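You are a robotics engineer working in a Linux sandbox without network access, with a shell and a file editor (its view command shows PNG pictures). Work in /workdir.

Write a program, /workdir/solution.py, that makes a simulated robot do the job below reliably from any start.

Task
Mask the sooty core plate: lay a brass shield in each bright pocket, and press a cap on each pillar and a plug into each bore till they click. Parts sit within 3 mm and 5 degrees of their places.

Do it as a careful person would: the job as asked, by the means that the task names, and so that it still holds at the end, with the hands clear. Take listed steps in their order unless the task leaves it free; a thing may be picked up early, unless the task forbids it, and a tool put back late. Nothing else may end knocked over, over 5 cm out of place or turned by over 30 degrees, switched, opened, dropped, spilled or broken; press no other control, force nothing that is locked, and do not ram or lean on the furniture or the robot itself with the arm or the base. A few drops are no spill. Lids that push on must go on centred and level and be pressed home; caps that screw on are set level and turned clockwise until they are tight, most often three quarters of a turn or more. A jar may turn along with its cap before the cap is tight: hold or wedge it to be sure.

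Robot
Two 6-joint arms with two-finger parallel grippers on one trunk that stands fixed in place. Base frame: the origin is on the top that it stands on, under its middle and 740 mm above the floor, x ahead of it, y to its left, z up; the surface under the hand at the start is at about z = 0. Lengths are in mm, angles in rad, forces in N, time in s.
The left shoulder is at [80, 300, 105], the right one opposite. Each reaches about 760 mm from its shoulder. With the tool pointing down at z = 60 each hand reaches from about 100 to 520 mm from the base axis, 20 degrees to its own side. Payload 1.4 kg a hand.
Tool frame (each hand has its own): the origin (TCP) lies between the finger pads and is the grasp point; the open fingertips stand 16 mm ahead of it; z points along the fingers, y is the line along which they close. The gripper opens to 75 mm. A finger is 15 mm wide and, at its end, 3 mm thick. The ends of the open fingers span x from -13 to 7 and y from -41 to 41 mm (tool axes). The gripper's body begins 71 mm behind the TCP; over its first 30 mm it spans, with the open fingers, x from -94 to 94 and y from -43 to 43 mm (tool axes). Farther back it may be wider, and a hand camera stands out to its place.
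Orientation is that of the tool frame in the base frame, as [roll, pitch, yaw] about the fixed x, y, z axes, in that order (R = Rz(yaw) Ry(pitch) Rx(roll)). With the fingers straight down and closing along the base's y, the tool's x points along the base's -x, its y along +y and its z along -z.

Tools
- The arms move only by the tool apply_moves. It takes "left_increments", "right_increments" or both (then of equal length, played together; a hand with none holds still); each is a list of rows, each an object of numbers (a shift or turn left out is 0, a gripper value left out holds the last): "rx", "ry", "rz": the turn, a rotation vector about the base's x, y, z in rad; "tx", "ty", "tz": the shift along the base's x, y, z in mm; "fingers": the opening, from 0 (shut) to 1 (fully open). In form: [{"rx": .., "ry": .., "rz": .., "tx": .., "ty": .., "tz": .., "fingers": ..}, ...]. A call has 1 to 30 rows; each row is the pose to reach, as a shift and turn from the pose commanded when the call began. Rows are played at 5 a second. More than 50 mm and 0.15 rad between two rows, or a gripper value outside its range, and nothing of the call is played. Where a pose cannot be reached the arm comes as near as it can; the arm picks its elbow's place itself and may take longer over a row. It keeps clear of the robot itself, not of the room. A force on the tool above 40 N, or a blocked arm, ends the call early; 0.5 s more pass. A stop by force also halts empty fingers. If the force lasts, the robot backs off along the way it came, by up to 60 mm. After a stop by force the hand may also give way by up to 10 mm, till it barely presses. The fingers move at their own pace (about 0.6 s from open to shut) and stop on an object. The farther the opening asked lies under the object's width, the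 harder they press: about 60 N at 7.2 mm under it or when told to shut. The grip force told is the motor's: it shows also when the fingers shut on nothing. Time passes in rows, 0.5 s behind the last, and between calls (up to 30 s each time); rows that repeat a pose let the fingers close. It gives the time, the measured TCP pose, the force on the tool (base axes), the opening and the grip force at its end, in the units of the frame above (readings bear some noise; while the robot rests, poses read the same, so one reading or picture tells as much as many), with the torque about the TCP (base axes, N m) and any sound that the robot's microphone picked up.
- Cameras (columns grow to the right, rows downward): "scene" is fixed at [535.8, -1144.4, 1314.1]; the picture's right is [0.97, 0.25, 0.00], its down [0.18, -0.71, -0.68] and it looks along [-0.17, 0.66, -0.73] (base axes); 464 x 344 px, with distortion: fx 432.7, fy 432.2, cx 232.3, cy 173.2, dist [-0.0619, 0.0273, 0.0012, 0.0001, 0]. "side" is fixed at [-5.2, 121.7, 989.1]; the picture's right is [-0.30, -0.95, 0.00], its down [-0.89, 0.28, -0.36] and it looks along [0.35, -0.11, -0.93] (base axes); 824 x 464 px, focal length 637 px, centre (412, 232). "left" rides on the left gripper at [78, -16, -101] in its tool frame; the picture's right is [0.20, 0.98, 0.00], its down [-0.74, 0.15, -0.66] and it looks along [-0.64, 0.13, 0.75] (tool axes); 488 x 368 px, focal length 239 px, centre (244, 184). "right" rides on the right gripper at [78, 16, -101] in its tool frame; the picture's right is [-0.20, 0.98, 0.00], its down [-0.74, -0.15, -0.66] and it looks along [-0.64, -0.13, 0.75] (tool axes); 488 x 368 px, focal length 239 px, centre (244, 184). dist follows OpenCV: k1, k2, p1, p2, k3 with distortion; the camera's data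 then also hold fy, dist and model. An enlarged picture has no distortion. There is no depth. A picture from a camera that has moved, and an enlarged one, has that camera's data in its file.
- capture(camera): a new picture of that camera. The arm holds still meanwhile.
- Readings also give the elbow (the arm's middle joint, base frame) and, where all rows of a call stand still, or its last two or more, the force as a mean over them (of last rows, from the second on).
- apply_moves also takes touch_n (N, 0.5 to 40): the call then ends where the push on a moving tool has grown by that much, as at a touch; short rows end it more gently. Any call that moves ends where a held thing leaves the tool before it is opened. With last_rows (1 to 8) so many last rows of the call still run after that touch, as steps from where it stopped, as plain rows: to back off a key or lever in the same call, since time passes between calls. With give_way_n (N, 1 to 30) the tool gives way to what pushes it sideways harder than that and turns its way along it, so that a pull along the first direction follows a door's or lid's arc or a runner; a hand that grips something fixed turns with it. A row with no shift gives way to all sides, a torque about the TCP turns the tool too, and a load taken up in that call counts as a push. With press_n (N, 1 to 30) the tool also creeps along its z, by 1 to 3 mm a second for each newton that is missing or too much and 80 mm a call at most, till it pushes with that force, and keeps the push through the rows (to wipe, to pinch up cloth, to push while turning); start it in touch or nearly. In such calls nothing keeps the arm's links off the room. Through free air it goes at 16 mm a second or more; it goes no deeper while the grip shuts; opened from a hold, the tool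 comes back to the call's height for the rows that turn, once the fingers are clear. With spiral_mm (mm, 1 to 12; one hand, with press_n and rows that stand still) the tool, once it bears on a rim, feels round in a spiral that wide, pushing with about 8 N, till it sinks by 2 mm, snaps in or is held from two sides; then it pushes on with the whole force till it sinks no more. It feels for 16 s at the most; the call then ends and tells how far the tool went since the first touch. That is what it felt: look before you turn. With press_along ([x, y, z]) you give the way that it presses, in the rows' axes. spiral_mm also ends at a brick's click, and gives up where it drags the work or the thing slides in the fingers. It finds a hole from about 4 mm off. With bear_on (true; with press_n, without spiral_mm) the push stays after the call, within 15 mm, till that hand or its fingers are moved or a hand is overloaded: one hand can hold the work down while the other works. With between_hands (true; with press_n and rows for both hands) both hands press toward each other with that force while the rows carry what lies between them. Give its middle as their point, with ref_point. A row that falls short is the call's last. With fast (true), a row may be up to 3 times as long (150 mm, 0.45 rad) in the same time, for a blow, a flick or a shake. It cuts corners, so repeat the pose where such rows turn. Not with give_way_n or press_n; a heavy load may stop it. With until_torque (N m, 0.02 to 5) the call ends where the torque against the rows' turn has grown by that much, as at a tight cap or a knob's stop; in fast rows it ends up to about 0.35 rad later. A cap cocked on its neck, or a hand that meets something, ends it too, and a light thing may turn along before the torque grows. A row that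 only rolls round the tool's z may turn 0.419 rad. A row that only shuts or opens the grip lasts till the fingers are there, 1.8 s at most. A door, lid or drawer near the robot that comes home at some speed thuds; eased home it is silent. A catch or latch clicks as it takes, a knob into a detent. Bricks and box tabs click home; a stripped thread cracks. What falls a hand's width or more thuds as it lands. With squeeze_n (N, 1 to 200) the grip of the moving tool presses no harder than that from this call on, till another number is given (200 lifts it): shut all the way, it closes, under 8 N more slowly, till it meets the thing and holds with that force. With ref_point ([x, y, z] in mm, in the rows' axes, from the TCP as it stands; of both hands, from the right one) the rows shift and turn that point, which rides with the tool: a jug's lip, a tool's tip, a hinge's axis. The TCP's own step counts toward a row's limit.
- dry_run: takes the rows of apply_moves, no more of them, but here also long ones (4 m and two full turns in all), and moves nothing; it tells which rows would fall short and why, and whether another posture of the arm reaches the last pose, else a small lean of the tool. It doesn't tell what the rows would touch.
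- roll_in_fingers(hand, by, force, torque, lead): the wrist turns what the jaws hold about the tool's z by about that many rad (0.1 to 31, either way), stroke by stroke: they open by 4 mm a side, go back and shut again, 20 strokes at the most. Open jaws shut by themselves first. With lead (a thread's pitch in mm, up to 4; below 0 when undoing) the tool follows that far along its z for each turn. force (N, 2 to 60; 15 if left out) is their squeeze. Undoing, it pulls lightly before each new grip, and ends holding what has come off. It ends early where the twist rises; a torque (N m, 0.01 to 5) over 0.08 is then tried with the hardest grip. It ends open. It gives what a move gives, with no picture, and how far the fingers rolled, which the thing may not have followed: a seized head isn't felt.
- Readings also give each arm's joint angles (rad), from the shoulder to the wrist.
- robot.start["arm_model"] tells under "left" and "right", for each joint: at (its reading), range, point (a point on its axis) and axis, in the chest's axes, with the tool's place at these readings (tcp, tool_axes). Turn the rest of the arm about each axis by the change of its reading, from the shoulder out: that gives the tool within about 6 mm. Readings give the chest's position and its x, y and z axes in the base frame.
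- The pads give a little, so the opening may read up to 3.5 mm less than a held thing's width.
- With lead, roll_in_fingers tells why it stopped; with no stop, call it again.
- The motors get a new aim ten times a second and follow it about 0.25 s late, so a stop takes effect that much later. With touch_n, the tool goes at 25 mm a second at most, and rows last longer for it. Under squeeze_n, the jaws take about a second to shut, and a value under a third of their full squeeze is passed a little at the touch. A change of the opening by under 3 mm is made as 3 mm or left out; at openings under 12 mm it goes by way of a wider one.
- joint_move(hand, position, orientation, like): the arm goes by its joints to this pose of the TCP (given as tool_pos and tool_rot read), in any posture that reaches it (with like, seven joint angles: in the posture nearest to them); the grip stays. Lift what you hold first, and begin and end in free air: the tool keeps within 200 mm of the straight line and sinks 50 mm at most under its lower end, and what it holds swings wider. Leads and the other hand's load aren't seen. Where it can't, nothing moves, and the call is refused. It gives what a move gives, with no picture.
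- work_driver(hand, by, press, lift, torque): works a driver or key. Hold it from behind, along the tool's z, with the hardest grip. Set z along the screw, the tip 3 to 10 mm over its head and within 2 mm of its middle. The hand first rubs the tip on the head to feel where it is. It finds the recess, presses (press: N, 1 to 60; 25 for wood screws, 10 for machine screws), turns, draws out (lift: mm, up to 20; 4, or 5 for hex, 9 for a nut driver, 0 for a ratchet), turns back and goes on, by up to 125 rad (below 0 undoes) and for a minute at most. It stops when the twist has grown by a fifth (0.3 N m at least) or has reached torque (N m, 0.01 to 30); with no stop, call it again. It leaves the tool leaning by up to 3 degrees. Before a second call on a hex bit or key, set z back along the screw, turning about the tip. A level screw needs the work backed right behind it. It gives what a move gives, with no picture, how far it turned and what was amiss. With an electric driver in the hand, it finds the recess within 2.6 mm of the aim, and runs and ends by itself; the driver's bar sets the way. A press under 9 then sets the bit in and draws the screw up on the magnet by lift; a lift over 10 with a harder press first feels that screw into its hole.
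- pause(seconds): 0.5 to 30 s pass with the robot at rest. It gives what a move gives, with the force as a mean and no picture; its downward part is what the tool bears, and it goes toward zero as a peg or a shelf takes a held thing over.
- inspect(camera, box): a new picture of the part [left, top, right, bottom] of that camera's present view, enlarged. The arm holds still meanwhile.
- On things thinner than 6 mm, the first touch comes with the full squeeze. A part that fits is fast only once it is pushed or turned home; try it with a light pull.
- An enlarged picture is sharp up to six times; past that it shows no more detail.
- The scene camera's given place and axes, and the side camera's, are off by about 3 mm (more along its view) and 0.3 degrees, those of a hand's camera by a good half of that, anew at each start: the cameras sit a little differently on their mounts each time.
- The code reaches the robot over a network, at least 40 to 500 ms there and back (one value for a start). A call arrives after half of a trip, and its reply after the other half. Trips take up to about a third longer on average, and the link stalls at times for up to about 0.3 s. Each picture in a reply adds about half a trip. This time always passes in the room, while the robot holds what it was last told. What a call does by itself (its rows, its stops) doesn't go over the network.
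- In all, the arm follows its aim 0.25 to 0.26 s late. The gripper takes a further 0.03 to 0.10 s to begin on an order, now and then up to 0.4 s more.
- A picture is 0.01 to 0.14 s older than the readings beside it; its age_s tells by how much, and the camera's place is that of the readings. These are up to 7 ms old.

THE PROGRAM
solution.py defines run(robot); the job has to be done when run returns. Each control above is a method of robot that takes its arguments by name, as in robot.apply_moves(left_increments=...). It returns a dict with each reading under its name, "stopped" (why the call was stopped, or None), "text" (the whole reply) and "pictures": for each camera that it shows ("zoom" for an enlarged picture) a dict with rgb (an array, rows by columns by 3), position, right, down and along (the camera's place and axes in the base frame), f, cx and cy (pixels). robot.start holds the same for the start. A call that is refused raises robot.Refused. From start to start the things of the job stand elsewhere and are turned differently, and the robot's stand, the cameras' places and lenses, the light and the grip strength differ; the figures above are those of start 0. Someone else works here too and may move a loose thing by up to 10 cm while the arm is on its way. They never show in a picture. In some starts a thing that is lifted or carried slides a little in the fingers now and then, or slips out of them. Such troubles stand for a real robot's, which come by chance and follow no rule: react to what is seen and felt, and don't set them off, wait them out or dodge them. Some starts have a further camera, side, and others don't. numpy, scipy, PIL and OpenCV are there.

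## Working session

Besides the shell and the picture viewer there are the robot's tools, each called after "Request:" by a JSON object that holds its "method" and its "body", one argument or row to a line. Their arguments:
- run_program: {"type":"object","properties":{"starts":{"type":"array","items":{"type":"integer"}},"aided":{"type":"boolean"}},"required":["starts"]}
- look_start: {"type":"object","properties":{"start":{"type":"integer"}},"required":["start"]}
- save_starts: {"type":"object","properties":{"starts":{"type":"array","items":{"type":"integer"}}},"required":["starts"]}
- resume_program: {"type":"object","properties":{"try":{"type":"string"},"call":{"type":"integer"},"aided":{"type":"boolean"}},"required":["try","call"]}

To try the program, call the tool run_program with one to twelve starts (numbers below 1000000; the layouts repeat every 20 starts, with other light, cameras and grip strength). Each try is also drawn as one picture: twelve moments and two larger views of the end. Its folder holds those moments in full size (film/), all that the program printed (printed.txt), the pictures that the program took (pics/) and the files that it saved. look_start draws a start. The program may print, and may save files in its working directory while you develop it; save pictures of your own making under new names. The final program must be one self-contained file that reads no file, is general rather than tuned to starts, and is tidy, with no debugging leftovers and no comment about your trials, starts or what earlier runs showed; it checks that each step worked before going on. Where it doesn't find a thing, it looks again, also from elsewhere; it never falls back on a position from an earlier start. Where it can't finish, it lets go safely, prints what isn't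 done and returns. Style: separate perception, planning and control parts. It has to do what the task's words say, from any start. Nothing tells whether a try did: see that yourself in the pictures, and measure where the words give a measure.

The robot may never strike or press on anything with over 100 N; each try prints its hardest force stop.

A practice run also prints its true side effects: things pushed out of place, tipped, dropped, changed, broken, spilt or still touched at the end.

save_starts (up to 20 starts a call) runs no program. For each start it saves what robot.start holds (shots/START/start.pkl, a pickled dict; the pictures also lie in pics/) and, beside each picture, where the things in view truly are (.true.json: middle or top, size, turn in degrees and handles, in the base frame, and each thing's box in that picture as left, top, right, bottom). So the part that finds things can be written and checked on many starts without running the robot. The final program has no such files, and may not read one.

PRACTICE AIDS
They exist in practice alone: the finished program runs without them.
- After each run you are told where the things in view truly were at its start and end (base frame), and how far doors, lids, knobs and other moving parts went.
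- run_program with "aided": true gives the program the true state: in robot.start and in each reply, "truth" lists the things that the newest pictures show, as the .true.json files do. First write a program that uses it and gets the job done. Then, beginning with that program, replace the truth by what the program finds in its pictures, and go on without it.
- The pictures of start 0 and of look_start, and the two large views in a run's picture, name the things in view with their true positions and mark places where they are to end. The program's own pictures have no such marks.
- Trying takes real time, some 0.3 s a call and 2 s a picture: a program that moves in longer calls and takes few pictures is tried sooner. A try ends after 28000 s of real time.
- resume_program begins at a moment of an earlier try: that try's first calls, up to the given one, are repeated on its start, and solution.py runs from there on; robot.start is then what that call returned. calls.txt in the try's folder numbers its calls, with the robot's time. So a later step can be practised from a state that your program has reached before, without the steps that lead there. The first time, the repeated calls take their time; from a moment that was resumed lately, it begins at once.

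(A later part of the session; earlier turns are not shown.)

```bash
cd /workdir && cat src/45_parts.py
```

```text
# ----------------------------------------------------------------------------
# Perception: finding the parts by colour and fitting their shapes
# ----------------------------------------------------------------------------

# Hues are the logarithms of red and blue over green, counted from the board's hue.
TABLE_HUE = np.array([0.31, -0.46])
# Mixes of red, green and blue that are higher on a part than on anything around it.
TINTS = {"red": (1.0, -1.5, 0.0), "orange": (0.9, -0.7, -1.0), "brass": (-0.25, 1.1, -1.5),
         "blue": (-0.4, -0.9, 0.9), "green": (-0.9, 1.0, -0.6)}


def hues(picture):
    rgb = cv2.GaussianBlur(picture.rgb, (0, 0), 0.7) + 4.0
    return np.log(rgb[..., ::2] / rgb[..., 1:2]), rgb


def board_hue(picture):
    """The board's hue under this camera's colour cast: the bluest common hue that has the table's beside it."""
    hue, rgb = hues(picture)
    hue = hue[(rgb[..., 1] > 70.0) & (rgb.max(2) < 252.0)]

    def support(centre, width):
        return np.exp(-0.5 * np.sum((hue[::7] - centre) ** 2, 1) / width**2).sum()

    choices = [np.array([red, blue]) for red in np.arange(-0.32, 0.1, 0.02) for blue in np.arange(-0.1, 0.3, 0.02)]
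    best = max(choices, key=lambda choice: support(choice, 0.02) * (support(choice + TABLE_HUE, 0.05) + 20.0))
    near = hue[np.linalg.norm(hue - best, axis=1) < 0.06]
    return np.median(near, 0) if len(near) else best


def colour_masks(picture):
    """Where each colour of interest shows."""
    hue, rgb = hues(picture)
    hue = hue - picture.cast
    red, blue = hue[..., 0], hue[..., 1]
    rules = {"red": (red > 0.5) & (blue > -0.62 * red),
             "orange": (red > np.maximum(0.47, 0.32 - 0.23 * blue)) & (blue < -0.62 * red),
             "brass": (red > -0.05) & (red < 0.32 - 0.23 * blue) & (blue < -0.42 - 0.9 * np.minimum(red, 0.4)),
             "board": (np.hypot(red, blue) < 0.1) & (rgb[..., 1] > 45.0),
             "glare": rgb[..., :2].min(2) > 240.0,
             "blue": (blue > 0.22) & (red < 0.15),
             "green": (red < -0.15) & (blue < -0.1) & (red + blue < -0.45)}
    masks = {colour: rule & (rgb.max(2) > 20.0) for colour, rule in rules.items()}
    return dict(masks, dark=rgb.max(2) < 32.0)


class View:
    """A picture whose camera has been placed, with the solids that may hide parts from it."""

    def __init__(self, picture, camera, screens):
        self.picture, self.camera, self.screens = picture, camera, screens
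        self.eye = camera[:3, 3]
        self.masks = colour_masks(picture)
        self.covered = self.shadow(screens, 0.01 * picture.f)
        self.near_covered = self.shadow(screens, 0.07 * picture.f)

    def project(self, points):
        return self.picture.project(self.camera, points)

    def scale_at(self, point):
        """Pixels to the millimetre."""
        return self.picture.f / max((point - self.eye) @ self.camera[:3, 2], 1.0)

    def point_at(self, pixel, height):
        ray = self.picture.rays(self.camera, pixel)
        return self.eye + ray * (height - self.eye[2]) / min(ray[2], -1e-3)

    def in_the_open(self, pixel):
        """Whether a part at this pixel would show nearly whole."""
        size = int(15.0 * self.scale_at(self.point_at(pixel, BOARD_TOP + 13.0)))
        column, row = np.rint(pixel).astype(int)
        return (self.picture.contains(pixel, size)
                and self.covered[row - size:row + size + 1, column - size:column + size + 1].mean() < 0.15)

    def shadow(self, solids, margin=0.0):
        """The pixels that these solids take up."""
        image = np.zeros(self.picture.rgb.shape[:2], np.uint8)
        for solid in solids:
            ahead = (solid.corners - self.eye) @ self.camera[:3, 2] > 5.0
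            if ahead.sum() > 2:
                outline = cv2.convexHull(np.clip(self.project(solid.corners[ahead]) * 8, -4e4, 4e4).astype(np.int32))
                cv2.fillConvexPoly(image, outline, 1, shift=3)
                if margin >= 0.5:
                    cv2.polylines(image, [outline], True, 1, int(2 * margin), shift=3)
        return image > 0


def part_outline(part, eye, far_side):
    """The outline of a part.

    A shield's sides mirror what is round them, so its upper face is taken; its near edges gleam,
    so the far ones alone may be asked for.
    """
    kind, solids, tint = part.kind, part.solids, np.array(TINTS[part.kind.colour])
    if kind.face is not None and unit(eye - part.middle) @ part.place[:3, 2] > 0.3:
        face = loop_edges(carry(part.place, kind.face), 1.0, -tint).unhidden(eye, solids[1:], 0.6)
        nearness = np.sum(np.cross(face.tangents, part.place[:3, 2]) * unit(eye - face.points), 1)
        return face[nearness < 0.15] if far_side else face
    pieces = []
    for solid in solids:
        edges = outline_edges(solid, eye, 1.0, -tint)
        beyond = eye + 2.0 * (edges.points - eye)
        for other in solids:
            if other is not solid:
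                keep = ~other.hides(eye, beyond, 0.4)
                edges, beyond = edges[keep], beyond[keep]
        pieces.append(edges)
    return Edges.joined(pieces)


def part_edges(part, view, far_side=False):
    """The outline of a part, less what is hidden."""
    edges = part_outline(part, view.eye, far_side)
    edges = edges.unhidden(view.eye, view.screens, 1.0).unhidden(view.eye, [PLATE], -1.5)
    across = edges.tangents @ view.camera[:3, :2]
    edges.group = np.round(np.arctan2(across[:, 1], across[:, 0]) * 4 / np.pi).astype(int) % 8
    return edges


def with_local_contrast(edges, view, width):
    """The edges, each looking for the change of colour that is seen across it."""
    pixels, normals = edge_normals(view.picture, view.camera, edges)
    sides = pixels[:, None] + normals[:, None] * (width * np.array([[-1.0], [-1.5], [1.0], [1.5]]))
    colours = view.picture.colours_at(sides)
    change = colours[:, 2:].sum(1) - colours[:, :2].sum(1)
    fitting = np.sum(change * edges.rise, 1, keepdims=True) > 0
    rise = np.where(fitting, 0.6 * unit(change) + 0.3 * edges.rise, edges.rise)
    return Edges(edges.points, edges.tangents, rise, edges.group)


def fit_part(guess, view, doubt, reach=3.0, far_side=False):
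    """Refine a part's place.  `doubt` is the covariance of its middle and axes; `reach` is in mm."""
    kind, prior = guess.kind, np.linalg.inv(doubt)
    to_foot = pose(np.eye(3), -kind.middle)
    start = centred = guess.place @ inverse(to_foot)
    finest = 0.15 if kind.face is None else 0.3
    for span, tolerance in ((reach, reach / 2), (reach, reach / 3), (0.6 * reach, reach / 5),
                            (1.2, 0.35), (0.8, 0.05 + finest), (0.6, finest), (0.6, finest)):
        scale = view.scale_at(centred[:3, 3])
        edges = part_edges(Part(kind, centred @ to_foot), view, far_side)
        if span < 1.0 and len(edges):
            edges = with_local_contrast(edges, view, 1.0 + 0.4 * scale)
        edges, normals, misses, clear = match_edges(view.picture, view.camera, edges, int(span * scale) + 2)
        if len(misses) < 12:
            return replace(guess, share=0.0)
        rates = point_rates(view.picture, view.camera, edges.points, normals)
        rates = np.column_stack([rates, np.cross(edges.points - centred[:3, 3], rates)])
        step, _, weights = robust_step(rates, misses, clear, edges.group, np.hypot(tolerance * scale, 0.5),
                                       prior, difference(start, centred))
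        centred = nudged(centred, step)
    return replace(guess, place=centred @ to_foot, share=weights.mean())


def doubt_of(shift, swing, axes=np.eye(3)):
    """A covariance from the spreads along and about these axes."""
    frame = np.kron(np.eye(2), axes)
    return frame * np.concatenate([np.broadcast_to(shift, 3), np.broadcast_to(swing, 3)]) ** 2 @ frame.T


def likely_axes(kind):
    """Ways in which a part may have come to rest."""
    headings = np.arange(16) * np.pi / 8
    spins = (0.0, np.pi / 2) if kind.oblong else (0.0,)
    level = [rot(2, heading) @ rot(1, tilt) for tilt in (0.0, np.pi)
             for heading in (np.arange(12) * np.pi / 12 if kind.oblong else (0.0,))]
    tilts = (1.05, np.pi / 2, 2.1) if kind.clicks else (0.4, np.pi / 2, 2.2)
    return level + [rot(2, heading) @ rot(1, tilt) @ rot(2, spin)
                    for tilt in tilts for heading in headings for spin in spins]


def rough_places(kind, view, mask, pixel, count):
    """The places near a pixel at which the part's shadow fits the mask best."""
    spot = view.point_at(pixel, BOARD_TOP + 13.0)
    spot = view.point_at(pixel, ground_height(spot) + 13.0)
    shrink = 20.0 / (kind.radius * view.scale_at(spot))
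    warp = np.column_stack([shrink * np.eye(2), 56.0 - shrink * np.asarray(pixel)])
    evidence = np.where(mask, 1.0, np.where(view.covered, 0.0, -1.0)).astype(np.float32)
    evidence = cv2.warpAffine(cv2.GaussianBlur(evidence, (0, 0), 0.4 / shrink), warp, (112, 112))
    ranked = []
    for axes in likely_axes(kind):
        part = Part(kind, resting(kind, axes, spot))
        centre = view.project(part.middle)
        stencil = np.zeros((65, 65), np.uint8)
        for solid in kind.solids:
            corners = (view.project(carry(part.place, solid.corners)) - centre) * shrink + 32.0
            cv2.fillConvexPoly(stencil, cv2.convexHull((corners * 8).astype(np.int32)), 1, shift=3)
        fringe = cv2.dilate(stencil, np.ones((7, 7))) - stencil
        scores = cv2.matchTemplate(evidence, (stencil - 0.6 * fringe).astype(np.float32), cv2.TM_CCORR)
        _, score, _, corner = cv2.minMaxLoc(scores)
        middle = view.point_at(pixel + (np.array(corner) - 24.0) / shrink, part.middle[2])
        ranked.append((score, Part(kind, shifted(part.place, middle - part.middle))))
    return [part for _, part in sorted(ranked, key=lambda entry: -entry[0])[:count]]


def flipped(part):
    """The part turned end for end about the middle of its thickest piece."""
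    heights = part.kind.solids[-1].corners[:, 2]
    return replace(part, place=part.place @ pose(rot(0, np.pi), (heights.min() + heights.max()) * UP))


def end_in_view(part, view, spots):
    """Whether the top of a cap or of a plug's head faces the camera, and the pixels of spots (x, y) on the end that does.

    Spots that do not show well are not numbers.
    """
    heights = part.kind.solids[-1].corners[:, 2]
    ends = carry(part.place, np.outer((heights.min(), heights.max()), UP))
    facing = unit(view.eye - ends.mean(0)) @ part.place[:3, 2]
    points = ends[int(facing > 0)] + spots[:, :2] @ part.place[:3, :2].T
    pixels = view.project(points)
    seen = view.picture.contains(pixels) & (abs(facing) > 0.3)
    for screen in view.screens:
        seen &= ~screen.hides(view.eye, points, 1.0)
    return facing > 0, np.where(seen[:, None], pixels, np.nan)


def with_mouth_checked(part, view):
    """A cap turned end for end if the end that faces the camera says so: its mouth is dark.

    One that is down over a pillar can only be mouth first.
    """
    for upright in (part, flipped(part)):
        if seat_near(upright) is not None and upright.place[2, 3] < PILLAR_TOP - 6.0:
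            return replace(upright, end_known=True)
    kind, lights = part.kind, []
    for radius in (0.65 * kind.mouth, 0.6 * kind.mouth + 0.4 * kind.grip_radius):
        top_shows, pixels = end_in_view(part, view, circle(radius, 0.0))
        pixels = pixels[~np.isnan(pixels[:, 0])]
        if len(pixels) < 12:
            return part
        lights.append(np.median(view.picture.colours_at(pixels[None])[..., 0]) + 1.0)
    ratio = lights[0] / lights[1]
    if 0.75 < ratio < 0.85:
        return part
    return replace(flipped(part) if (ratio < 0.8) == top_shows else part, end_known=True)


def right_end_shows(plug, view):
    """From -1 to 1: how well the end that faces the camera suits a plug.  Its top is plain, its stem is not."""
    spots = np.vstack([circle(radius, 0.0, count=int(80 * radius)) for radius in np.arange(0.1, 0.75, 0.06)])[:, :2]
    top_shows, pixels = end_in_view(plug, view, plug.kind.grip_radius * spots)
    seen = ~np.isnan(pixels[:, 0])
    if seen.mean() < 0.6:
        return 0.0
    light = cv2.GaussianBlur(view.picture.rgb.max(2), (0, 0), 0.3 * view.scale_at(plug.middle))
    pixels, (x, y) = pixels[None, seen].astype(np.float32), spots[seen].T
    light = np.log(cv2.remap(light, pixels[..., 0], pixels[..., 1], cv2.INTER_LINEAR)[0] + 6.0)
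    shading = np.column_stack([np.ones_like(x), x, y, x * x, x * y, y * y])
    pattern = light - shading @ np.linalg.lstsq(shading, light, rcond=None)[0]
    return np.clip(np.log(np.ptp(np.percentile(pattern, (8, 92))) / 0.22) / 0.6, -1.0, 1.0) * (-1.0 if top_shows else 1.0)


def with_ends_checked(part, view, mask):
    """The part, turned end for end if that suits the picture better."""
    if part.kind.mouth:
        return with_mouth_checked(part, view)
    if not part.kind.clicks:
        return part
    other = fit_part(flipped(part), view, doubt_of(4.0, 0.15), 2.5)
    merits = [fit.share + overlap(fit, view, mask) + 0.14 * right_end_shows(fit, view) for fit in (part, other)]
    lead = merits[0] - merits[1]
    if -lead > part.end_lead:
        return replace(other, end_lead=min(-lead, 0.35))
    return replace(part, end_lead=np.clip(lead, part.end_lead, 0.35))


def overlap(part, view, mask):
    """How well the part's shadow and the patch of colour under it agree, from 0 to 1; dark pixels tell little."""
    solids = part.solids
    if ground_height(part.middle) == PLATE_TOP:
        solids = [Convex(np.maximum(solid.corners, (-np.inf, -np.inf, PLATE_TOP)), solid.planes) for solid in solids]
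    shadow, around = view.shadow(solids), view.shadow(solids, 4.0 * view.scale_at(part.middle))
    bare = shadow & ~mask & ~view.covered
    return (mask & shadow).sum() / max((mask & around).sum() + bare.sum() - 0.8 * (bare & view.masks["dark"]).sum(), 1)


def convincing(part, view, mask):
    """Whether edges and colour together show that the part is there."""
    agreement = overlap(part, view, mask)
    trace("  fit", part.share, agreement)
    return part.share > 0.3 and agreement > 0.6 and part.share + agreement > 1.12


def fit_on_seat(kind, seat, view, mask):
    """The part as it would stand on a seat, at the height that suits the picture best."""
    guesses = [Part(kind, pose(np.eye(3), seat + height * UP)) for height in np.arange(0.0, kind.entry + 2.0, 2.0)]
    guess = max(guesses, key=lambda part: overlap(part, view, mask))
    aside, swing = (0.4, 0.04) if kind.clicks else (1.0, 0.08)
    return fit_part(guess, view, doubt_of((aside, aside, 4.0), swing), 2.5)


def fit_level(guess, view):
    """Refine the place of a part whose height and tilt are known."""
    return fit_part(guess, view, doubt_of((2.0, 2.0, 0.05), (0.001, 0.001, 0.1)), 2.5, guess.kind.oblong)


def fit_held(guess, view, mask, tool):
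    """The part as it sits in the fingers; it may have slid down in them or, less likely, have swung."""
    kind, axes = guess.kind, tool[:3, :3]
    spin = np.pad(0.04**2 * np.outer(*2 * [guess.place[:3, 2]]), (3, 0))
    if kind.clicks:
        doubt = doubt_of((1.5, 1.0, 1.5), (0.01, 0.05, 0.01), axes)
    else:
        doubt = doubt_of((0.04, 0.04, 2.0), 0.001) + doubt_of((0.0, 0.5, 0.0), 0.0, axes)
    fits = [fit_part(replace(guess, place=shifted(guess.place, -slide * UP)), view, doubt + spin, 2.0, kind.oblong)
            for slide in (0.0, 2.0, 4.5)]
    merits = [fit.share + overlap(fit, view, mask) - 0.03 * i for i, fit in enumerate(fits)]
    if max(merits) < 1.35:
        fits.append(fit_part(guess, view, doubt_of((6.0, 1.0, 6.0), (0.01, 0.3, 0.01), axes) + spin, 7.0))
        merits.append(fits[-1].share + overlap(fits[-1], view, mask) - 0.2)
    return fits[np.argmax(merits)]


def recognise(kinds, view, mask, pixel):
    """The part that best explains the patch of colour round a pixel."""
    fits = []
    for kind in kinds:
        for guess in rough_places(kind, view, mask, pixel, 8):
            part = fit_part(guess, view, doubt_of(12.0, 0.35))
            sunk = abs(carry(part.place, kind.corners)[:, 2].min() - ground_height(part.middle))
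            fits.append((part.share + 2.0 * overlap(part, view, mask) - 0.02 * max(sunk - 14.0, 0.0)
                         + 0.1 * (part.tilt < 0.2), part))
        for seat in kind.seats + kind.holders:
            if np.linalg.norm(view.project(seat + kind.grip) - pixel) < 35.0 * view.scale_at(seat):
                part = fit_on_seat(kind, seat, view, mask)
                fits.append((part.share + 2.0 * overlap(part, view, mask) + 0.15, part))
    part = max(fits, key=lambda entry: entry[0])[1]
    checked = with_ends_checked(replace(part, end_known=not part.kind.mouth), view, mask)
    return fit_part(checked, view, doubt_of(12.0, 0.35), 1.2) if part.kind.mouth else checked
```

```bash
cd /workdir && cat src/47_scene.py src/50_calibration.py
```

```text
# ----------------------------------------------------------------------------
# Perception: what is known of the board and the parts on it
# ----------------------------------------------------------------------------


def rough_board(view):
    """The pose of the board in the frame in which the view is placed, up to a half turn."""
    cell, corner = 6.0, np.array([-300.0, -800.0])
    spots = np.stack(np.meshgrid(np.arange(230), np.arange(267), indexing="ij"), -1) * cell + corner
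    spots = np.dstack([spots, np.full(spots.shape[:2], BOARD_TOP)])
    pixels = view.project(spots)
    seen = view.picture.contains(pixels) & ((spots - view.eye) @ view.camera[:3, 2] > 30.0)
    columns, rows = np.rint(pixels * seen[..., None]).astype(int).transpose(2, 0, 1)
    evidence = (np.where(view.masks["board"], 1.0, -1.0) * ~view.covered)[rows, columns] * seen
    grid = np.stack(np.meshgrid(*2 * [np.arange(-64, 65) * cell], indexing="ij"), -1)
    best = (-np.inf, None)
    for yaw in np.radians(np.arange(-90, 90, 3)):
        local = abs(grid @ rot(2, yaw)[:2, :2])
        stencil = np.select([np.all(local < half, -1) for half in (PLATE_HALF, BOARD_HALF, BOARD_HALF + 40.0)],
                            [-1.5, 1.0, -0.7])
        scores = cv2.matchTemplate(evidence.astype(np.float32), stencil.astype(np.float32), cv2.TM_CCORR)
        _, score, _, (column, row) = cv2.minMaxLoc(scores)
        if score > best[0]:
            best = (score, pose(rot(2, yaw), np.append(corner + cell * np.array([row + 64, column + 64]), 0.0)))
    return best[1]


def rough_camera(view):
    """The camera's pose in the work frame, up to a half turn, from the board's colour alone."""
    start = inverse(rough_board(view)) @ view.camera
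    spots = np.stack(np.meshgrid(*(np.arange(1, size, 3) for size in view.picture.size.astype(int))), -1).reshape(-1, 2)
    spots = spots[~view.covered[spots[:, 1], spots[:, 0]]]
    evidence = np.where(view.masks["board"][spots[:, 1], spots[:, 0]], 1.0, -1.0)

    def placed(step):
        swung = pose(turn(0.06 * step[3:]), np.zeros(3)) @ start
        height = start[2, 3] + 8.0 * step[2]
        return pose(swung[:3, :3], swung[:3, 3] * height / swung[2, 3] + np.append(20.0 * step[:2], 0.0))

    def within(camera, rays, half, height):
        hits = camera[:2, 3] + rays[:, :2] * ((height - camera[2, 3]) / np.minimum(rays[:, 2:], -1e-3))
        return np.clip(0.5 + (half - abs(hits)).min(1) / 10.0, 0.0, 1.0)

    def misfit(step):
        camera = placed(step)
        rays = view.picture.rays(camera, spots)
        plate = np.maximum(*(within(camera, rays, PLATE_HALF, height) for height in (BOARD_TOP, PLATE_TOP)))
        return 15.0 * step @ step - evidence @ (within(camera, rays, BOARD_HALF, BOARD_TOP) * (1.0 - plate))

    return placed(minimize(misfit, np.zeros(6), method="BFGS", options={"eps": 0.02, "maxiter": 40}).x)


def first_camera_fit(pictures, told_tool, gap):
    """Find the fixture in a hand's pictures with nothing known.  Gives the fit and how sure its half turn is."""
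    told = pictures[0].told_pose
    rough = rough_camera(View(pictures[0], told, hand_solids(told_tool, gap)))
    fits = [fit_camera(pictures, pose(rot(2, half_turn), np.zeros(3)) @ rough, doubt_of(15.0, 0.05),
                       lambda camera: hand_solids(camera @ inverse(told) @ told_tool, gap), reach=12)
            for half_turn in (0.0, np.pi)]
    fits.sort(key=lambda fit: -fit.matched)
    return fits[0], fits[0].matched - fits[1].matched


def squared_axes(part, leeway):
    """The part's axes with its axis set upright or level, if it is that within the leeway."""
    axis, slope = part.place[:3, 2], wrapped(part.tilt, np.pi / 2)
    tilt = part.tilt - slope * (abs(slope) < leeway)
    return turned_onto(part.place[:3, :3], (rot(2, np.arctan2(axis[1], axis[0])) @ rot(1, tilt))[:, 2])


def settled(part, view, mask):
    """The part lying flat on the ground or in its pocket, if it is seen to be nearly so."""
    kind, seat = part.kind, seat_near(part)
    axes = squared_axes(part, 0.15 if kind.clicks else 0.3)
    if seat is not None:
        if kind.clicks:
            return part
        heading = np.arctan2(axes[1, 0], axes[0, 0])
        sunk = replace(part, place=pose(rot(2, heading - wrapped(heading, np.pi)), seat))
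        sunk = fit_part(sunk, view, doubt_of((0.3, 0.3, 0.05), (0.001, 0.001, 0.01)), 1.2)
        fits = sunk.share > 0.3 and overlap(sunk, view, mask) > overlap(part, view, mask) - 0.025
        return sunk if fits and np.linalg.norm(sunk.place[:3, 3] - seat) < 1.5 else part
    anchor = kind.middle if kind.clicks else kind.face.mean(0)
    pixel = view.project(carry(part.place, anchor[None])[0])
    spot = view.point_at(pixel, carry(resting(kind, axes, part.middle), anchor[None])[0, 2])
    level = replace(part, place=pose(axes, spot - axes @ anchor))
    if np.linalg.norm(level.middle - part.middle) > (5.0 if kind.clicks else 10.0):
        return part
    if kind.clicks or level.tilt > 0.01:
        return level
    level = fit_level(level, view)
    return level if part.tilt < 0.15 or overlap(level, view, mask) > overlap(part, view, mask) - 0.01 else part


def colour_patches(view, colour, known):
    """Middles of the patches of a part's size and colour that no known solid explains."""
    scale = view.scale_at(known[0].corners[0]) if known else 1.0
    fresh = view.masks[colour] & ~view.shadow(known, 1.5 + 2.0 * min(scale, 2.0))
    fresh = cv2.morphologyEx(fresh.astype(np.uint8), cv2.MORPH_CLOSE, np.ones((3, 3)))
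    _, _, stats, middles = cv2.connectedComponentsWithStats(fresh)
    patches = []
    for area, pixel in zip(stats[1:, 4], middles[1:]):
        spot = view.point_at(pixel, BOARD_TOP + 13.0)
        size = area / view.scale_at(spot) ** 2
        if area > 25 and 90.0 < size < 4500.0 and np.all(abs(spot[:2]) < BOARD_HALF + (220.0, 130.0)):
            patches.append((size, pixel))
    return [pixel for _, pixel in sorted(patches, key=lambda patch: -patch[0])]


class Scene:
    """The parts whose places are known, and the seats on which one was heard or felt to go home."""

    def __init__(self):
        self.parts, self.secured = [], set()

    def is_home(self, part):
        return is_down(part, 2.6) and tuple(seat_near(part)) in self.secured

    def of_kind(self, kind):
        return [part for part in self.parts if part.kind is kind]

    def others(self, part):
        return [other for other in self.parts if other is not part]

    def solids(self, apart_from=None):
        return [solid for part in self.others(apart_from) for solid in part.solids]

    def filled(self):
        seats = [seat_near(part) for part in self.parts]
        return [tuple(seat[:2]) for seat in seats if seat is not None]

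    def missing(self):
        return [kind for kind in KINDS if len(self.of_kind(kind)) < len(kind.seats)]

    def forget(self, part):
        self.parts = self.others(part)

    def note(self, part):
        """Keep a part, in the place of any that it shows to be gone."""
        self.parts = [other for other in self.parts if np.linalg.norm(other.middle - part.middle) > 15.0]
        alike = self.of_kind(part.kind)
        if len(alike) >= len(part.kind.seats):
            self.forget(max(alike, key=lambda other: seat_near(other) is None))
        self.parts.append(part)

    def screens_before(self, part, eye):
        """The solids that may stand between the eye and a part."""
        distance = np.linalg.norm(part.middle - eye)
        near = [other for other in self.others(part) if np.linalg.norm(other.middle - eye) < distance + 10.0
                and 15.0 < np.linalg.norm(other.middle - part.middle) < 130.0]
        fixed = [solid for solid in PILLAR_SOLIDS if np.linalg.norm(solid.corners.mean(0) - eye) < distance + 10.0
                 and np.linalg.norm(solid.corners.mean(0)[:2] - part.middle[:2]) > 8.0]
        if ground_height(part.middle) < PLATE_TOP:
            fixed += [PLATE] + [ring for ring in RING_SOLIDS if np.linalg.norm(ring.corners.mean(0) - part.middle) < 50.0]
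        return [solid for other in near for solid in other.solids] + fixed

    def mask_for(self, part, view):
        """Where a part's colour shows in a view, other than on parts of the same colour."""
        colour = part.kind.colour
        mask = view.masks[colour] | (view.masks["glare"] & (colour == "brass"))
        alike = [solid for other in self.others(part) if other.kind.colour == colour for solid in other.solids]
        return mask & ~(view.shadow(alike, 1.0) & ~view.shadow(part.solids))

    def drop_vanished(self, view):
        """Forget the parts that should show in this view and do not."""
        for part in list(self.parts):
            if not view.picture.contains(view.project(part.middle), 10.0):
                continue
            points = carry(part.place, 0.6 * (part.kind.solids[-1].corners - part.kind.grip) + part.kind.grip)
            for screen in self.screens_before(part, view.eye):
                points = points[~screen.hides(view.eye, points, 1.0)] if len(points) else points
            pixels = view.project(points)
            columns, rows = np.rint(pixels[view.picture.contains(pixels, 1.0)]).astype(int).T
            shown = ~(view.covered | view.masks["dark"])[rows, columns]
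            if shown.sum() > 0.6 * len(part.kind.solids[-1].corners):
                colours = [part.kind.colour] + ["glare"] * (part.kind.colour == "brass")
                if sum(view.masks[colour][rows, columns] for colour in colours)[shown].mean() < 0.3:
                    self.forget(part)


class Coverage:
    """How much a look at each spot on and round the board is worth while a part is missing."""

    def __init__(self):
        grid = np.stack(np.meshgrid(np.arange(-300, 301, 25.0), np.arange(-400, 401, 25.0)), -1).reshape(-1, 2)
        self.spots = np.array([(*spot, ground_height(spot) + 12.0) for spot in grid])
        self.usual = np.exp(-np.linalg.norm(np.maximum(abs(grid) - BOARD_HALF, 0.0), axis=1) / 45.0)
        self.worth = self.usual.copy()

    def lost_near(self, point):
        self.worth = self.usual * 0.5 + 4.0 * np.exp(-np.linalg.norm(self.spots[:, :2] - point[:2], axis=1) / 60.0)

    def shown(self, view, camera):
        """The spots that a camera like the view's shows well from this pose."""
        pixels = view.picture.project(camera, self.spots)
        sight = camera[:3, 3] - self.spots
        shown = view.picture.contains(pixels, 20.0) & (unit(sight)[:, 2] > 0.45) & (sight @ camera[:3, 2] < 0.0)
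        shown &= (np.linalg.norm(sight, axis=1) < 480.0) & ~PLATE.hides(camera[:3, 3], self.spots)
        columns, rows = np.rint(pixels * shown[:, None]).astype(int).T
        return shown & ~view.near_covered[rows, columns]

    def note(self, view):
        self.worth[self.shown(view, view.camera)] *= 0.15

    def best_spots(self, count):
        """The middles of the regions that are most worth a look."""
        nearness = np.exp(-np.sum((self.spots[:, None, :2] - self.spots[:, :2]) ** 2, 2) / 90.0**2)
        worth, chosen = self.worth, []
        for _ in range(count):
            chosen.append(np.argmax(nearness @ worth))
            worth = worth * (1.0 - nearness[chosen[-1]])
        return self.spots[chosen]
# ----------------------------------------------------------------------------
# Perception: where a hand truly is, learnt from what its camera sees
# ----------------------------------------------------------------------------


def gravity_torques(hand, q):
    """The torque (N m) that the arm's own weight puts on each joint, roughly."""
    tool, points, axes = chain(hand, q)
    weights = np.array([0.0, 1.2, 1.0, 0.45, 0.4, 0.7]) * 9.81e-3
    middles = np.vstack([(points[:4] + points[1:5]) / 2, points[4] + 20 * tool[:3, 2],
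                         points[4] + 75 * tool[:3, 2] + 4 * tool[:3, 0]])
    levers = np.cumsum((weights[:, None] * middles)[::-1], 0)[::-1]
    levers -= np.cumsum(weights[::-1])[::-1, None] * points
    return np.sum(axes * np.cross(levers, -UP), 1)


@dataclass
class Sighting:
    q: np.ndarray
    play: np.ndarray
    camera: np.ndarray
    weight: np.ndarray


class Calibration:
    """Maps one arm's joint readings to its true pose in the work frame.

    The unknowns are the base's pose, the joints' zero errors, their sag, their play under
    motion and under weight, and the camera's seat on the hand.
    """

    BASE, ZERO, SAG, PLAY, DROP, SEAT = (slice(6 * i, 6 * i + 6) for i in range(6))
    EXPECTED = np.concatenate([
        np.zeros(12), np.array([0, 0.45, 0.05, 5, 4.5, 0]) * 1e-3,
        np.array([-2.3, -0.3, -0.3, -0.6, -1, -0.8]) * 1e-3,
        np.array([0, 0, 0, 1.4, 1, 0]) * 1e-3, np.zeros(6)])
    SPREAD = np.concatenate([
        (30, 30, 5, 0.013, 0.013, 0.08), (0.01, 0.012, 0.012, 0.03, 0.035, 0.055),
        np.array([1e-3, 0.3, 0.3, 2, 2, 1e-3]) * 1e-3, np.full(6, 5e-4),
        np.array([1e-3, 1e-3, 1e-3, 1.2, 0.5, 1e-3]) * 1e-3, (1.2, 1.2, 1.2, 0.0025, 0.0025, 0.0025)])
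    JITTER = np.array([1.2, 0.6, 0.4, 1.0, 1.0, 0.8]) * 1e-3

    def __init__(self, hand, seat, base):
        self.hand, self.told_seat, self.told_base = hand, seat, base
        self.values, self.covariance = self.EXPECTED.copy(), np.diag(self.SPREAD**2)
        self.sightings = []

    @property
    def base(self):
        """The pose of the robot's base frame in the work frame."""
        return nudged(self.told_base, self.values[self.BASE])

    @property
    def seat(self):
        return nudged(self.told_seat, self.values[self.SEAT])

    def slack_terms(self, q, play):
        load = gravity_torques(self.hand, q)
        return np.hstack([np.diag(term) for term in (np.ones(6), load, play, np.tanh(load / 0.05))])

    def true_joints(self, q, play):
        return q + self.slack_terms(q, play) @ self.values[6:30]

    def tool(self, q, play):
        return self.base @ forward(self.hand, self.true_joints(q, play))

    def readings_for(self, tool, play):
        """The joint readings at which the tool truly stands at the given pose."""
        true = joints_for(self.hand, inverse(self.base) @ tool)
        q = true - self.values[self.ZERO]
        for _ in range(2):
            q = q + true - self.true_joints(q, play)
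        return q

    def usual_offset(self):
        return self.values[self.ZERO] + self.values[self.SAG] * (0, 7.5, 5.2, 0.2, 0, 0)

    def rough_tools(self, q):
        """As tool, less exactly, for a stack of readings."""
        return self.base @ forward(self.hand, q + self.usual_offset())

    def rough_readings(self, tools):
        """As readings_for, less exactly, for a stack of poses."""
        return joints_for(self.hand, inverse(self.base) @ tools) - self.usual_offset()

    def linearised(self, q, play):
        """The camera's pose, its rates by the unknowns and the covariance of its jitter."""
        base = self.base
        tool, points, axes = chain(self.hand, self.true_joints(q, play))
        camera = base @ tool @ self.seat
        eye, points, axes = camera[:3, 3], carry(base, points), axes @ base[:3, :3].T
        joints = np.concatenate([np.cross(axes, eye - points), axes], 1).T
        by_base = np.eye(6)
        by_base[:3, 3:] = np.cross(np.eye(3), eye - base[:3, 3]).T
        by_seat = np.kron(np.eye(2), (base @ tool)[:3, :3])
        rates = np.hstack([by_base, joints @ self.slack_terms(q, play), by_seat])
        return camera, rates, (joints * self.JITTER**2) @ joints.T

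    def expected_camera(self, q, play):
        camera, rates, jitter = self.linearised(q, play)
        return camera, rates @ self.covariance @ rates.T + jitter

    def learn(self, q, play, fit):
        noise = np.linalg.inv(fit.information + np.diag([1e-4] * 3 + [1.0] * 3))
        noise += self.linearised(q, play)[2] + np.diag([0.1] * 3 + [4e-4] * 3) ** 2
        self.sightings.append(Sighting(q, play, fit.camera, np.linalg.inv(noise)))
        for _ in range(3 if len(self.sightings) < 6 else 1):
            information = np.diag(self.SPREAD**-2.0)
            pull = information @ (self.EXPECTED - self.values)
            for sighting in self.sightings[:12] + self.sightings[12:][-48:]:
                camera, rates, _ = self.linearised(sighting.q, sighting.play)
                miss = difference(sighting.camera, camera)
                misfit = miss @ sighting.weight @ miss if len(self.sightings) > 6 else 0.0
                weighted = rates.T @ sighting.weight / max(1.0, misfit / 15.0)
                information += weighted @ rates
                pull += weighted @ miss
            self.covariance = np.linalg.inv(information)
            self.values = self.values + self.covariance @ pull
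```

```bash
cd /workdir && cat src/60_space.py src/62_grasps.py src/65_routes.py
```

```text
# ----------------------------------------------------------------------------
# Planning: free space and paths through it
# ----------------------------------------------------------------------------

TALL = 900.0
RESTING_JOINTS = np.array([-0.6, 0.0, 1.55, 1.2, np.pi / 2, 0.0])


def finger_points():
    cuts, points = np.array(FINGER_CUTS[::-1], float), []
    for z in (16, 10, 3, -5, -15, -25, -35, -43, -50, -63):
        back, front, thick = (np.interp(z, cuts[:, 0], cuts[:, i]) for i in (1, 2, 3))
        across = np.linspace(back, front, 2 + int((front - back) / 14))
        points += [(x, y, z) for x in across for y in (0.0, thick)]
    return np.array(points)


FINGER_POINTS = finger_points()
# Spheres (x, y, z, radius) round the rest of the hand: palm, wrist and the camera's rod.
BODY_SPHERES = np.array(
    [(x, y, -76.0, 13.0) for x in (-83.0, -55.0, -28.0, -1.0) for y in (-34.0, -11.0, 11.0, 34.0)]
    + [(-44.0, 0.0, z, radius) for z, radius in ((-105.0, 45.0), (-140.0, 36.0), (-170.0, 45.0))]
    + [(x, 0.0, -118.0, 16.0) for x in (15.0, 45.0)])


def hand_spheres(hand, gap, load=None):
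    """Spheres round the hand and what it holds, each with the room that it should keep."""
    fingers = [(FINGER_POINTS + (0.0, gap / 2, 0.0)) * (1.0, sense, 1.0) for sense in (1, -1)]
    spheres = np.vstack([np.pad(np.vstack(fingers), ((0, 0), (0, 1))), BODY_SPHERES,
                         (85.0, -17.0 * SIDE[hand], -109.0, 17.0)])
    spheres[:, 3] += 1.5 + 0.03 * np.linalg.norm(spheres[:, :3] - (0.0, 0.0, 12.0), axis=1)
    if load is not None:
        spheres = np.vstack([spheres, np.pad(carry(load.place, load.kind.corners[::5]), ((0, 0), (0, 1)))])
    return spheres


class Space:
    """The room round one hand: every obstacle is taken as its outline from above, drawn up to its top."""

    CORNER, CELL, CELLS = np.array([-480.0, -700.0]), 1.25, (768, 1120)

    def __init__(self, hand, base, parts):
        side = SIDE[hand]
        robot = [circle(55.0, TALL), circle(65.0, 200.0, shoulder(hand)),
                 rectangle(np.array([300.0, 200.0]), TALL, (60.0, -530.0 * side))]
        surroundings = [rectangle(np.array([100.0, 700.0]), TALL, (420.0, 0.0))] + [
            rectangle(np.array([250.0, 150.0]), top, (50.0, sense * (BOARD_HALF[1] + gap + 150.0)))
            for sense in (1, -1) for gap, top in ((55.0, 70.0), (90.0, 150.0))]
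        fixture = [rectangle(BOARD_HALF, BOARD_TOP), rectangle(PLATE_HALF, PLATE_TOP)]
        fixture += [circle(outer, RING_TOP, (x, y)) for x, y, _, outer in RINGS]
        fixture += [circle(radius, PILLAR_TOP, (x, y)) for x, y, radius in PILLARS]
        outlines = [carry(base, outline) for outline in robot] + surroundings + fixture
        outlines += [solid.corners for part in parts for solid in part.solids]
        self.layers, free = [], np.ones(self.CELLS, np.uint8)
        outlines.sort(key=lambda outline: -outline[:, 2].max())
        while outlines:
            top = outlines[0][:, 2].max()
            while outlines and outlines[0][:, 2].max() > top - 1.2:
                cells = (outlines.pop(0)[:, 1::-1] - self.CORNER[::-1]) / self.CELL
                cv2.fillConvexPoly(free, cv2.convexHull((8 * cells).astype(np.int32)), 0, shift=3)
            self.layers.append((top, (self.CELL * cv2.distanceTransform(free, cv2.DIST_L2, 5)).ravel() ** 2))

    def cell_of(self, points):
        cells = np.clip((points[..., :2] - self.CORNER) / self.CELL + 0.5, 0, np.array(self.CELLS) - 1).astype(np.int32)
        return cells[..., 0] * self.CELLS[1] + cells[..., 1]

    def distance(self, points):
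        cells, height = self.cell_of(points), points[..., 2].astype(np.float32)
        squared = np.maximum(height, 0.0) ** 2
        for top, aside in self.layers:
            squared = np.minimum(squared, aside[cells] + np.maximum(height - np.float32(top), 0.0) ** 2)
        return np.sqrt(squared)

    def room_beside(self, points):
        """How far it is, on the level, to anything that stands on the board."""
        aside = [aside for top, aside in self.layers if top > BOARD_TOP + 4.0][-1]
        return np.sqrt(aside[self.cell_of(points)])

    def slack(self, tools, spheres):
        """The least room to spare round the spheres, for each tool pose."""
        return (self.distance(carry(tools, spheres[:, :3])) - spheres[:, 3]).min(-1)


def reach_margin(q):
    """As joint_margin; the arm must also neither swing in toward the robot's middle nor stretch out straight."""
    return np.minimum(joint_margin(q), np.nan_to_num(np.minimum(1.35 - q[..., 0], (q[..., 2] - 0.5) / 2)))


def raised(hand, q, lift):
    """Joint angles with the hand higher by about the lift; the wrist gives way at its stop."""
    higher = joints_for(hand, shifted(forward(hand, q), lift * UP))
    if np.isnan(higher).any():
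        higher = q - (0.0, lift / 450.0, 0.0, 0.0, 0.0, 0.0)
    return np.clip(higher, np.minimum(JOINT_LOW + 0.04, q), np.maximum(JOINT_HIGH - 0.04, q))


def plan_path(calibration, space, spheres, start, goal):
    """The corners of the lowest path between two postures that keeps clear of everything."""
    hand, best = calibration.hand, (-np.inf, None)
    for height in (-np.inf, 70.0, 90.0, 110.0, 130.0, 160.0, 200.0, 250.0):
        lifts = [height - calibration.rough_tools(q)[2, 3] for q in (start, goal)]
        over = [raised(hand, q, lift) if lift > 0 else q for q, lift in zip((start, goal), lifts)]
        corners = np.array([start, *over, goal])
        steps = np.vstack([np.linspace(a, b, count) for a, b, count in zip(corners, corners[1:], (8, 50, 8))])
        tools = calibration.rough_tools(steps)
        slack = space.slack(tools, spheres)
        wanted = np.minimum.reduce([np.full(len(steps), 14.0)] + [
            slack[end] - 1.0 + 0.25 * np.linalg.norm(tools[:, :3, 3] - tools[end, :3, 3], axis=1) for end in (0, -1)])
        spare = (slack - wanted).min()
        if spare > best[0]:
            best = (spare, corners[1:])
        if spare >= 0.0:
            break
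    return best[1]
# ----------------------------------------------------------------------------
# Planning: grasps and viewpoints
# ----------------------------------------------------------------------------

HEADINGS = np.arange(24) * np.pi / 12
SLANT_STEP = np.pi / 36
SLANTS = wrapped(np.arange(72) * SLANT_STEP)
PINCH = np.array([-1.0, 0.0, 10.0])
LEAST_PINCH_HEIGHT = 12.5
HOVER = 34.0
SIDE_ROOM = 6.0


@dataclass
class Grip:
    """Tool poses in a part's frame, one for each slant: each turn of the hand about the closing line."""

    holds: np.ndarray
    width: float
    cost: float = 0.0

    @property
    def gap(self):
        return self.width + 2 * SIDE_ROOM


def grip_at(axes, point, width, cost=0.0):
    axes = axes @ tool_axes(0.0, SLANTS)
    return Grip(pose(axes, point - axes @ PINCH), width, cost)


def grips_of(kind):
    """The ways to take a part: across its axis, or by its two ends."""
    headings = HEADINGS[:12 if kind.oblong else 1]
    grips = [grip_at(rot(2, heading), kind.grip, 2 * kind.grip_radius) for heading in headings]
    if kind.clicks:
        grips += [grip_at(rot(0, sense * np.pi / 2), kind.middle, kind.height, 1.0) for sense in (1, -1)]
    return grips


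def rim_grips_of(kind):
    """The ways to take a shield by its leaf."""
    leaf = kind.solids[0].corners
    turns = rot(2, (0.0, np.pi / 2)[:1 + kind.oblong])
    return [grip_at(axes, leaf.mean(0), np.ptp(leaf @ axes[:, 1])) for axes in turns]


def spins_of(kind, places, count=24):
    """For each place, those that look the same."""
    count = 2 if kind.oblong else count
    return places[..., None, :, :] @ pose(rot(2, np.arange(count) * 2 * np.pi / count), np.zeros(3))


def levelled(part):
    """The part's place with its axis set upright or level if it nearly is, and its y axis level."""
    axes = squared_axes(part, 0.1)
    if not part.kind.oblong:
        axes = rot(2, np.arctan2(axes[1, 2], axes[0, 2])) @ rot(1, angle_between(axes[:, 2], UP))
    return pose(axes, part.grip - axes @ part.kind.grip)


def clear_of_ground(kind, place):
    """The place, raised as far as the fingertips need to clear the ground beside the part."""
    grip = carry(place, kind.grip[None])[0]
    lift = max(ground_height(grip) + LEAST_PINCH_HEIGHT - grip[2], 0.0)
    return place if is_overturned(Part(kind, place)) else shifted(place, lift * UP)


def pose_costs(calibration, space, tools, gap, rise):
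    """How risky it is to go straight down to each tool pose from `rise` above it."""
    costs = np.full(tools.shape[:-2], np.inf)
    chosen = (tools[..., 2, 2] < -0.42) & (abs(tools[..., 2, 1]) < 0.52)
    margin = np.minimum(*(reach_margin(calibration.rough_readings(shifted(tools[chosen], lift * UP)))
                          for lift in (-5.0, rise)))
    chosen[chosen], margin = margin > 0.05, margin[margin > 0.05]
    if chosen.any():
        tools = tools[chosen]
        slack = space.slack(tools, hand_spheres(calibration.hand, gap))
        reach = np.linalg.norm((carry(inverse(calibration.base), tools[:, :3, 3]) - shoulder(calibration.hand))[:, :2], axis=1)
        risk = (1.5 * np.exp(-slack / 2.5) + 6.0 * np.maximum(0.16 - margin, 0.0) + 4.0 * abs(tools[:, 2, 1])
                + (np.maximum(reach - 440.0, 0.0) / 120.0) ** 2 + 1.0 + tools[:, 2, 2])
        eyes, pinches = carry(shifted(tools, 0.4 * rise * UP), np.array([calibration.seat[:3, 3], PINCH])).swapaxes(0, 1)
        risk += 2.0 * ~in_plain_sight(space, eyes, pinches) + 3.0 * np.maximum(0.25 - unit(eyes - pinches)[:, 2], 0.0)
        costs[chosen] = np.where(slack > -1.5, risk, np.inf)
    return costs


def sight_line(hand):
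    """A line of sight, in the tool frame, through the part of the picture that the fingers leave free."""
    return unit(np.array([-0.33, 0.08 * SIDE[hand], 0.94]))


def viewpoints(calibration, space, targets, distances):
    """Postures, with their cameras, that look at one of the targets from one of the distances."""
    axes = tool_axes(HEADINGS[:, None], np.radians(np.arange(-30, 50, 10))).reshape(-1, 3, 3)
    ahead = [calibration.seat[:3, 3] + distance * sight_line(calibration.hand) for distance in distances]
    tools = np.vstack([pose(axes, target - axes @ point) for target in targets for point in ahead])
    q = calibration.rough_readings(tools)
    keep = reach_margin(q) > 0.06
    if keep.any():
        keep[keep] = space.slack(tools[keep], hand_spheres(calibration.hand, 30.0)) > 16.0
    return q[keep], tools[keep] @ calibration.seat


def in_plain_sight(space, eyes, targets):
    """Which eyes have nothing between them and their targets."""
    steps = np.array([30.0, 40.0, 50.0, 65.0, 80.0, 100.0])[:, None, None]
    return (space.distance(targets + unit(eyes - targets) * steps) > 9.0).all(0)


class Failures:
    """The tool poses at which steps failed, so that the next try is made in another way."""

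    def __init__(self):
        self.poses = {hand: [] for hand in SIDE}

    def note(self, hand, tool):
        self.poses[hand].append(tool)

    def costs(self, hand, tools):
        costs = np.zeros(tools.shape[:-2])
        for failed in self.poses[hand]:
            apart = np.sum((tools[..., :3, 3] - failed[:3, 3]) ** 2, -1) / 35.0**2
            turned_by = 3.0 - np.einsum("...ij,ij->...", tools[..., :3, :3], failed[:3, :3])
            costs += 0.8 * np.exp(-apart - turned_by / 0.45**2)
        return costs
# ----------------------------------------------------------------------------
# Planning: routes that take a part to its seat, if need be by way of stops on the
# board where it is put down and taken anew, so as to stand it up or change hands
# ----------------------------------------------------------------------------

TRANSFER_COST = 2.0
SEAT_LEEWAY = 0.09
SEAT_HOVER = 12.0
FINGERTIPS = np.array([1.0, 0.0, 16.0])
HEAD_GRIP = np.array([-1.0, 0.0, 6.0])


@dataclass
class Transfer:
    """One pick and put.  `pick` and `put` are tool poses; `hold` is the tool's pose in the part's frame.

    With no `seat` the part is put down on the ground, or let go `fall` above it.
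    """

    hand: str
    part: Part
    grip: Grip
    hold: np.ndarray
    pick: np.ndarray
    put: np.ndarray
    seat: np.ndarray
    cost: float
    fall: float = 0.0


@dataclass
class Press:
    """A push on a seated part.  `point` is where its top lies in the tool frame; with no `gap` the fingers stay shut."""

    hand: str
    part: Part
    tool: np.ndarray
    point: np.ndarray
    gap: float
    cost: float


class Stations:
    """Places of a part, each with its spins, and what each hand's grips cost there."""

    def __init__(self, places, grips, rooms, failures, rise, leeway=0.0, extra=0.0):
        self.places, self.grips = places, grips
        self.take, self.spin, self.give, self.tip = {}, {}, {}, {}
        tips = np.arange(-int(leeway / SLANT_STEP), int(leeway / SLANT_STEP) + 1)
        for calibration, space in rooms:
            hand = calibration.hand
            poses = (places[:, :, None] @ grip.holds for grip in grips)
            costs = np.stack([pose_costs(calibration, space, tools, grip.gap, rise) + failures.costs(hand, tools)
                              + grip.cost for grip, tools in zip(grips, poses)], 2)
            self.take[hand], self.spin[hand] = costs.min(1), costs.argmin(1)
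            tipped = np.stack([np.roll(self.take[hand], tip, 2) + 1.2 * (tip * SLANT_STEP / max(leeway, 0.01)) ** 2
                               for tip in tips])
            self.give[hand] = tipped.min(0) + np.reshape(extra, (-1, 1, 1))
            self.tip[hand] = tips[tipped.argmin(0)]

    def tool(self, hand, station, grip, slant, giving):
        if giving:
            slant = (slant - self.tip[hand][station, grip, slant]) % len(SLANTS)
        return self.places[station, self.spin[hand][station, grip, slant]] @ self.grips[grip].holds[slant]


def free_spots(space, count=14):
    """Spots with plenty of room round them, well spread; those on the board come first."""
    spots = [(x, sense * y) for y in (155, 200, 245, 290) for x in (-90, -45, 0, 45, 90) for sense in (1, -1)]
    spots += [(-190, y) for y in (-150, -75, 0, 75, 150)]
    spots = np.array([(*spot, ground_height(np.array(spot))) for spot in spots], float)
    spots = spots[space.room_beside(spots) > 36.0]
    chosen = list(spots[np.argsort(np.linalg.norm(spots[:, :2] - (-40.0, 0.0), axis=1))[:1]])
    while 0 < len(chosen) < min(count, len(spots)):
        apart = np.linalg.norm(spots[:, None] - chosen, axis=2).min(1)
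        chosen.append(spots[np.argmax(apart * np.where(spots[:, 2] > 0, 1.0, 0.5))])
    return chosen


def stops_for(kind, grips, rooms, failures):
    """The stations at which a part of this kind may be put down on its way."""
    spots = free_spots(rooms[0][1])
    if not spots:
        return []
    stops = []
    ways = [(0.0, HEADINGS[:12 if kind.oblong else 1], 24, kind.leeway, 0.04 / max(kind.leeway, 0.04) * kind.clicks)]
    ways += [(np.pi / 2, HEADINGS, 2, 0.18, 0.3)] * kind.clicks
    for tilt, headings, spins, leeway, cost in ways:
        places = [clear_of_ground(kind, resting(kind, rot(2, heading) @ rot(1, tilt), spot))
                  for spot in spots for heading in headings]
        extra = np.repeat([cost + 0.6 * (spot[2] < BOARD_TOP) for spot in spots], len(headings))
        stops.append(Stations(spins_of(kind, np.array(places), spins), grips, rooms, failures, HOVER, leeway, extra))
    return stops


def first_transfer(part, start, stops, goal, seat):
    """The first transfer on the cheapest route from the start to the goal, which lies over the seat.

    How a shield sits in the fingers is known well only if it is taken from level ground.
    """

    def onward(ahead):
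        return {hand: np.minimum.reduce([(stations.give[hand] + rest[:, None, None]).min(0) for stations, rest in ahead])
                for hand in SIDE}

    ahead = [(goal, np.zeros(1))]
    for _ in range(2):
        costs = onward(ahead)
        ahead[1:] = [(stop, TRANSFER_COST + np.minimum(*((stop.take[hand] + costs[hand]).min((1, 2)) for hand in SIDE)))
                     for stop in stops]
    if stops and not (part.kind.clicks or on_level_ground(part)):
        del ahead[0]
    totals = {hand: TRANSFER_COST + start.take[hand][0] + costs for hand, costs in onward(ahead).items()}
    hand = min(SIDE, key=lambda side: totals[side].min())
    grip, slant = np.unravel_index(totals[hand].argmin(), totals[hand].shape)
    choices = [(stations.give[hand][:, grip, slant] + rest, stations) for stations, rest in ahead]
    costs, stations = min(choices, key=lambda choice: choice[0].min())
    return Transfer(hand, part, start.grips[grip], start.grips[grip].holds[slant],
                    start.tool(hand, 0, grip, slant, False), stations.tool(hand, costs.argmin(), grip, slant, True),
                    seat if stations is goal else None, totals[hand].min())


def rooms_for(calibrations, parts):
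    return [(calibration, Space(calibration.hand, calibration.base, parts)) for calibration in calibrations]


def plan_righting(calibrations, scene, part, failures):
    """The transfer that tips an overturned shield so that it falls upright, or as far as can be.  Or None."""
    kind, rooms = part.kind, rooms_for(calibrations, scene.others(part))
    grips, spots = rim_grips_of(kind), free_spots(rooms[0][1])
    if not spots:
        return None
    start = Stations(spins_of(kind, levelled(part)[None]), grips, rooms, failures, HOVER)
    for tilt, fall in ((0.6, 12.0), (0.9, 12.0), (2.1, 0.0)):
        places = np.array([shifted(resting(kind, rot(2, heading) @ rot(1, tilt) @ rot(2, spin), spot), fall * UP)
                           for spot in spots for heading in HEADINGS for spin in (0.0, np.pi / 2)[:len(grips)]])
        goal = Stations(spins_of(kind, places, 2), grips, rooms, failures, HOVER,
                        extra=BOARD_TOP > np.array([ground_height(place[:3, 3]) for place in places]))
        transfer = first_transfer(part, start, [], goal, None)
        if transfer.cost < 8.0:
            break
    return replace(transfer, fall=fall) if np.isfinite(transfer.cost) else None


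def plan_transfer(calibrations, scene, parts, seats, failures):
    """The next transfer that brings one of these like parts nearer to one of the seats, or None."""
    if is_overturned(parts[0]):
        return plan_righting(calibrations, scene, parts[0], failures)
    kind = parts[0].kind
    grips = grips_of(kind)
    stops, routes = stops_for(kind, grips, rooms_for(calibrations, scene.parts), failures), []
    for part in parts:
        room = rooms_for(calibrations, scene.others(part))
        start = Stations(spins_of(kind, clear_of_ground(kind, levelled(part))[None]), grips, room, failures, HOVER)
        routes.append([])
        for seat in seats:
            goal = Stations(spins_of(kind, pose(np.eye(3), seat + kind.release * UP)[None]), grips, room, failures,
                            kind.entry + SEAT_HOVER - kind.release, SEAT_LEEWAY * kind.clicks)
            routes[-1].append(first_transfer(part, start, stops, goal, seat))
    pairings = [[row[column] for row, column in zip(routes, order)] for order in permutations(range(len(seats)))]
    pairing = min(pairings, key=lambda chosen: sum(min(route.cost, 100.0) for route in chosen))
    best = min(pairing, key=lambda route: route.cost)
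    return best if np.isfinite(best.cost) else None


def plan_press(calibrations, scene, part, failures, gripped):
    """The press that is as upright as can be, or None."""
    point, gap = (HEAD_GRIP, 2 * (part.kind.grip_radius + SIDE_ROOM)) if gripped else (FINGERTIPS, 0.0)
    axes = tool_axes(HEADINGS[:, None], np.radians(np.arange(-30, 45, 5))).reshape(-1, 3, 3)
    tools, choices = pose(axes, seat_near(part) + part.kind.height * UP - axes @ point), []
    for calibration in calibrations:
        space = Space(calibration.hand, calibration.base, scene.others(part))
        costs = pose_costs(calibration, space, tools, gap, HOVER)
        costs += 8.0 * (1.0 + axes[:, 2, 2]) + failures.costs(calibration.hand, tools)
        choices.append(Press(calibration.hand, part, tools[np.argmin(costs)], point, gap, costs.min()))
    best = min(choices, key=lambda choice: choice.cost)
    return best if np.isfinite(best.cost) else None
```

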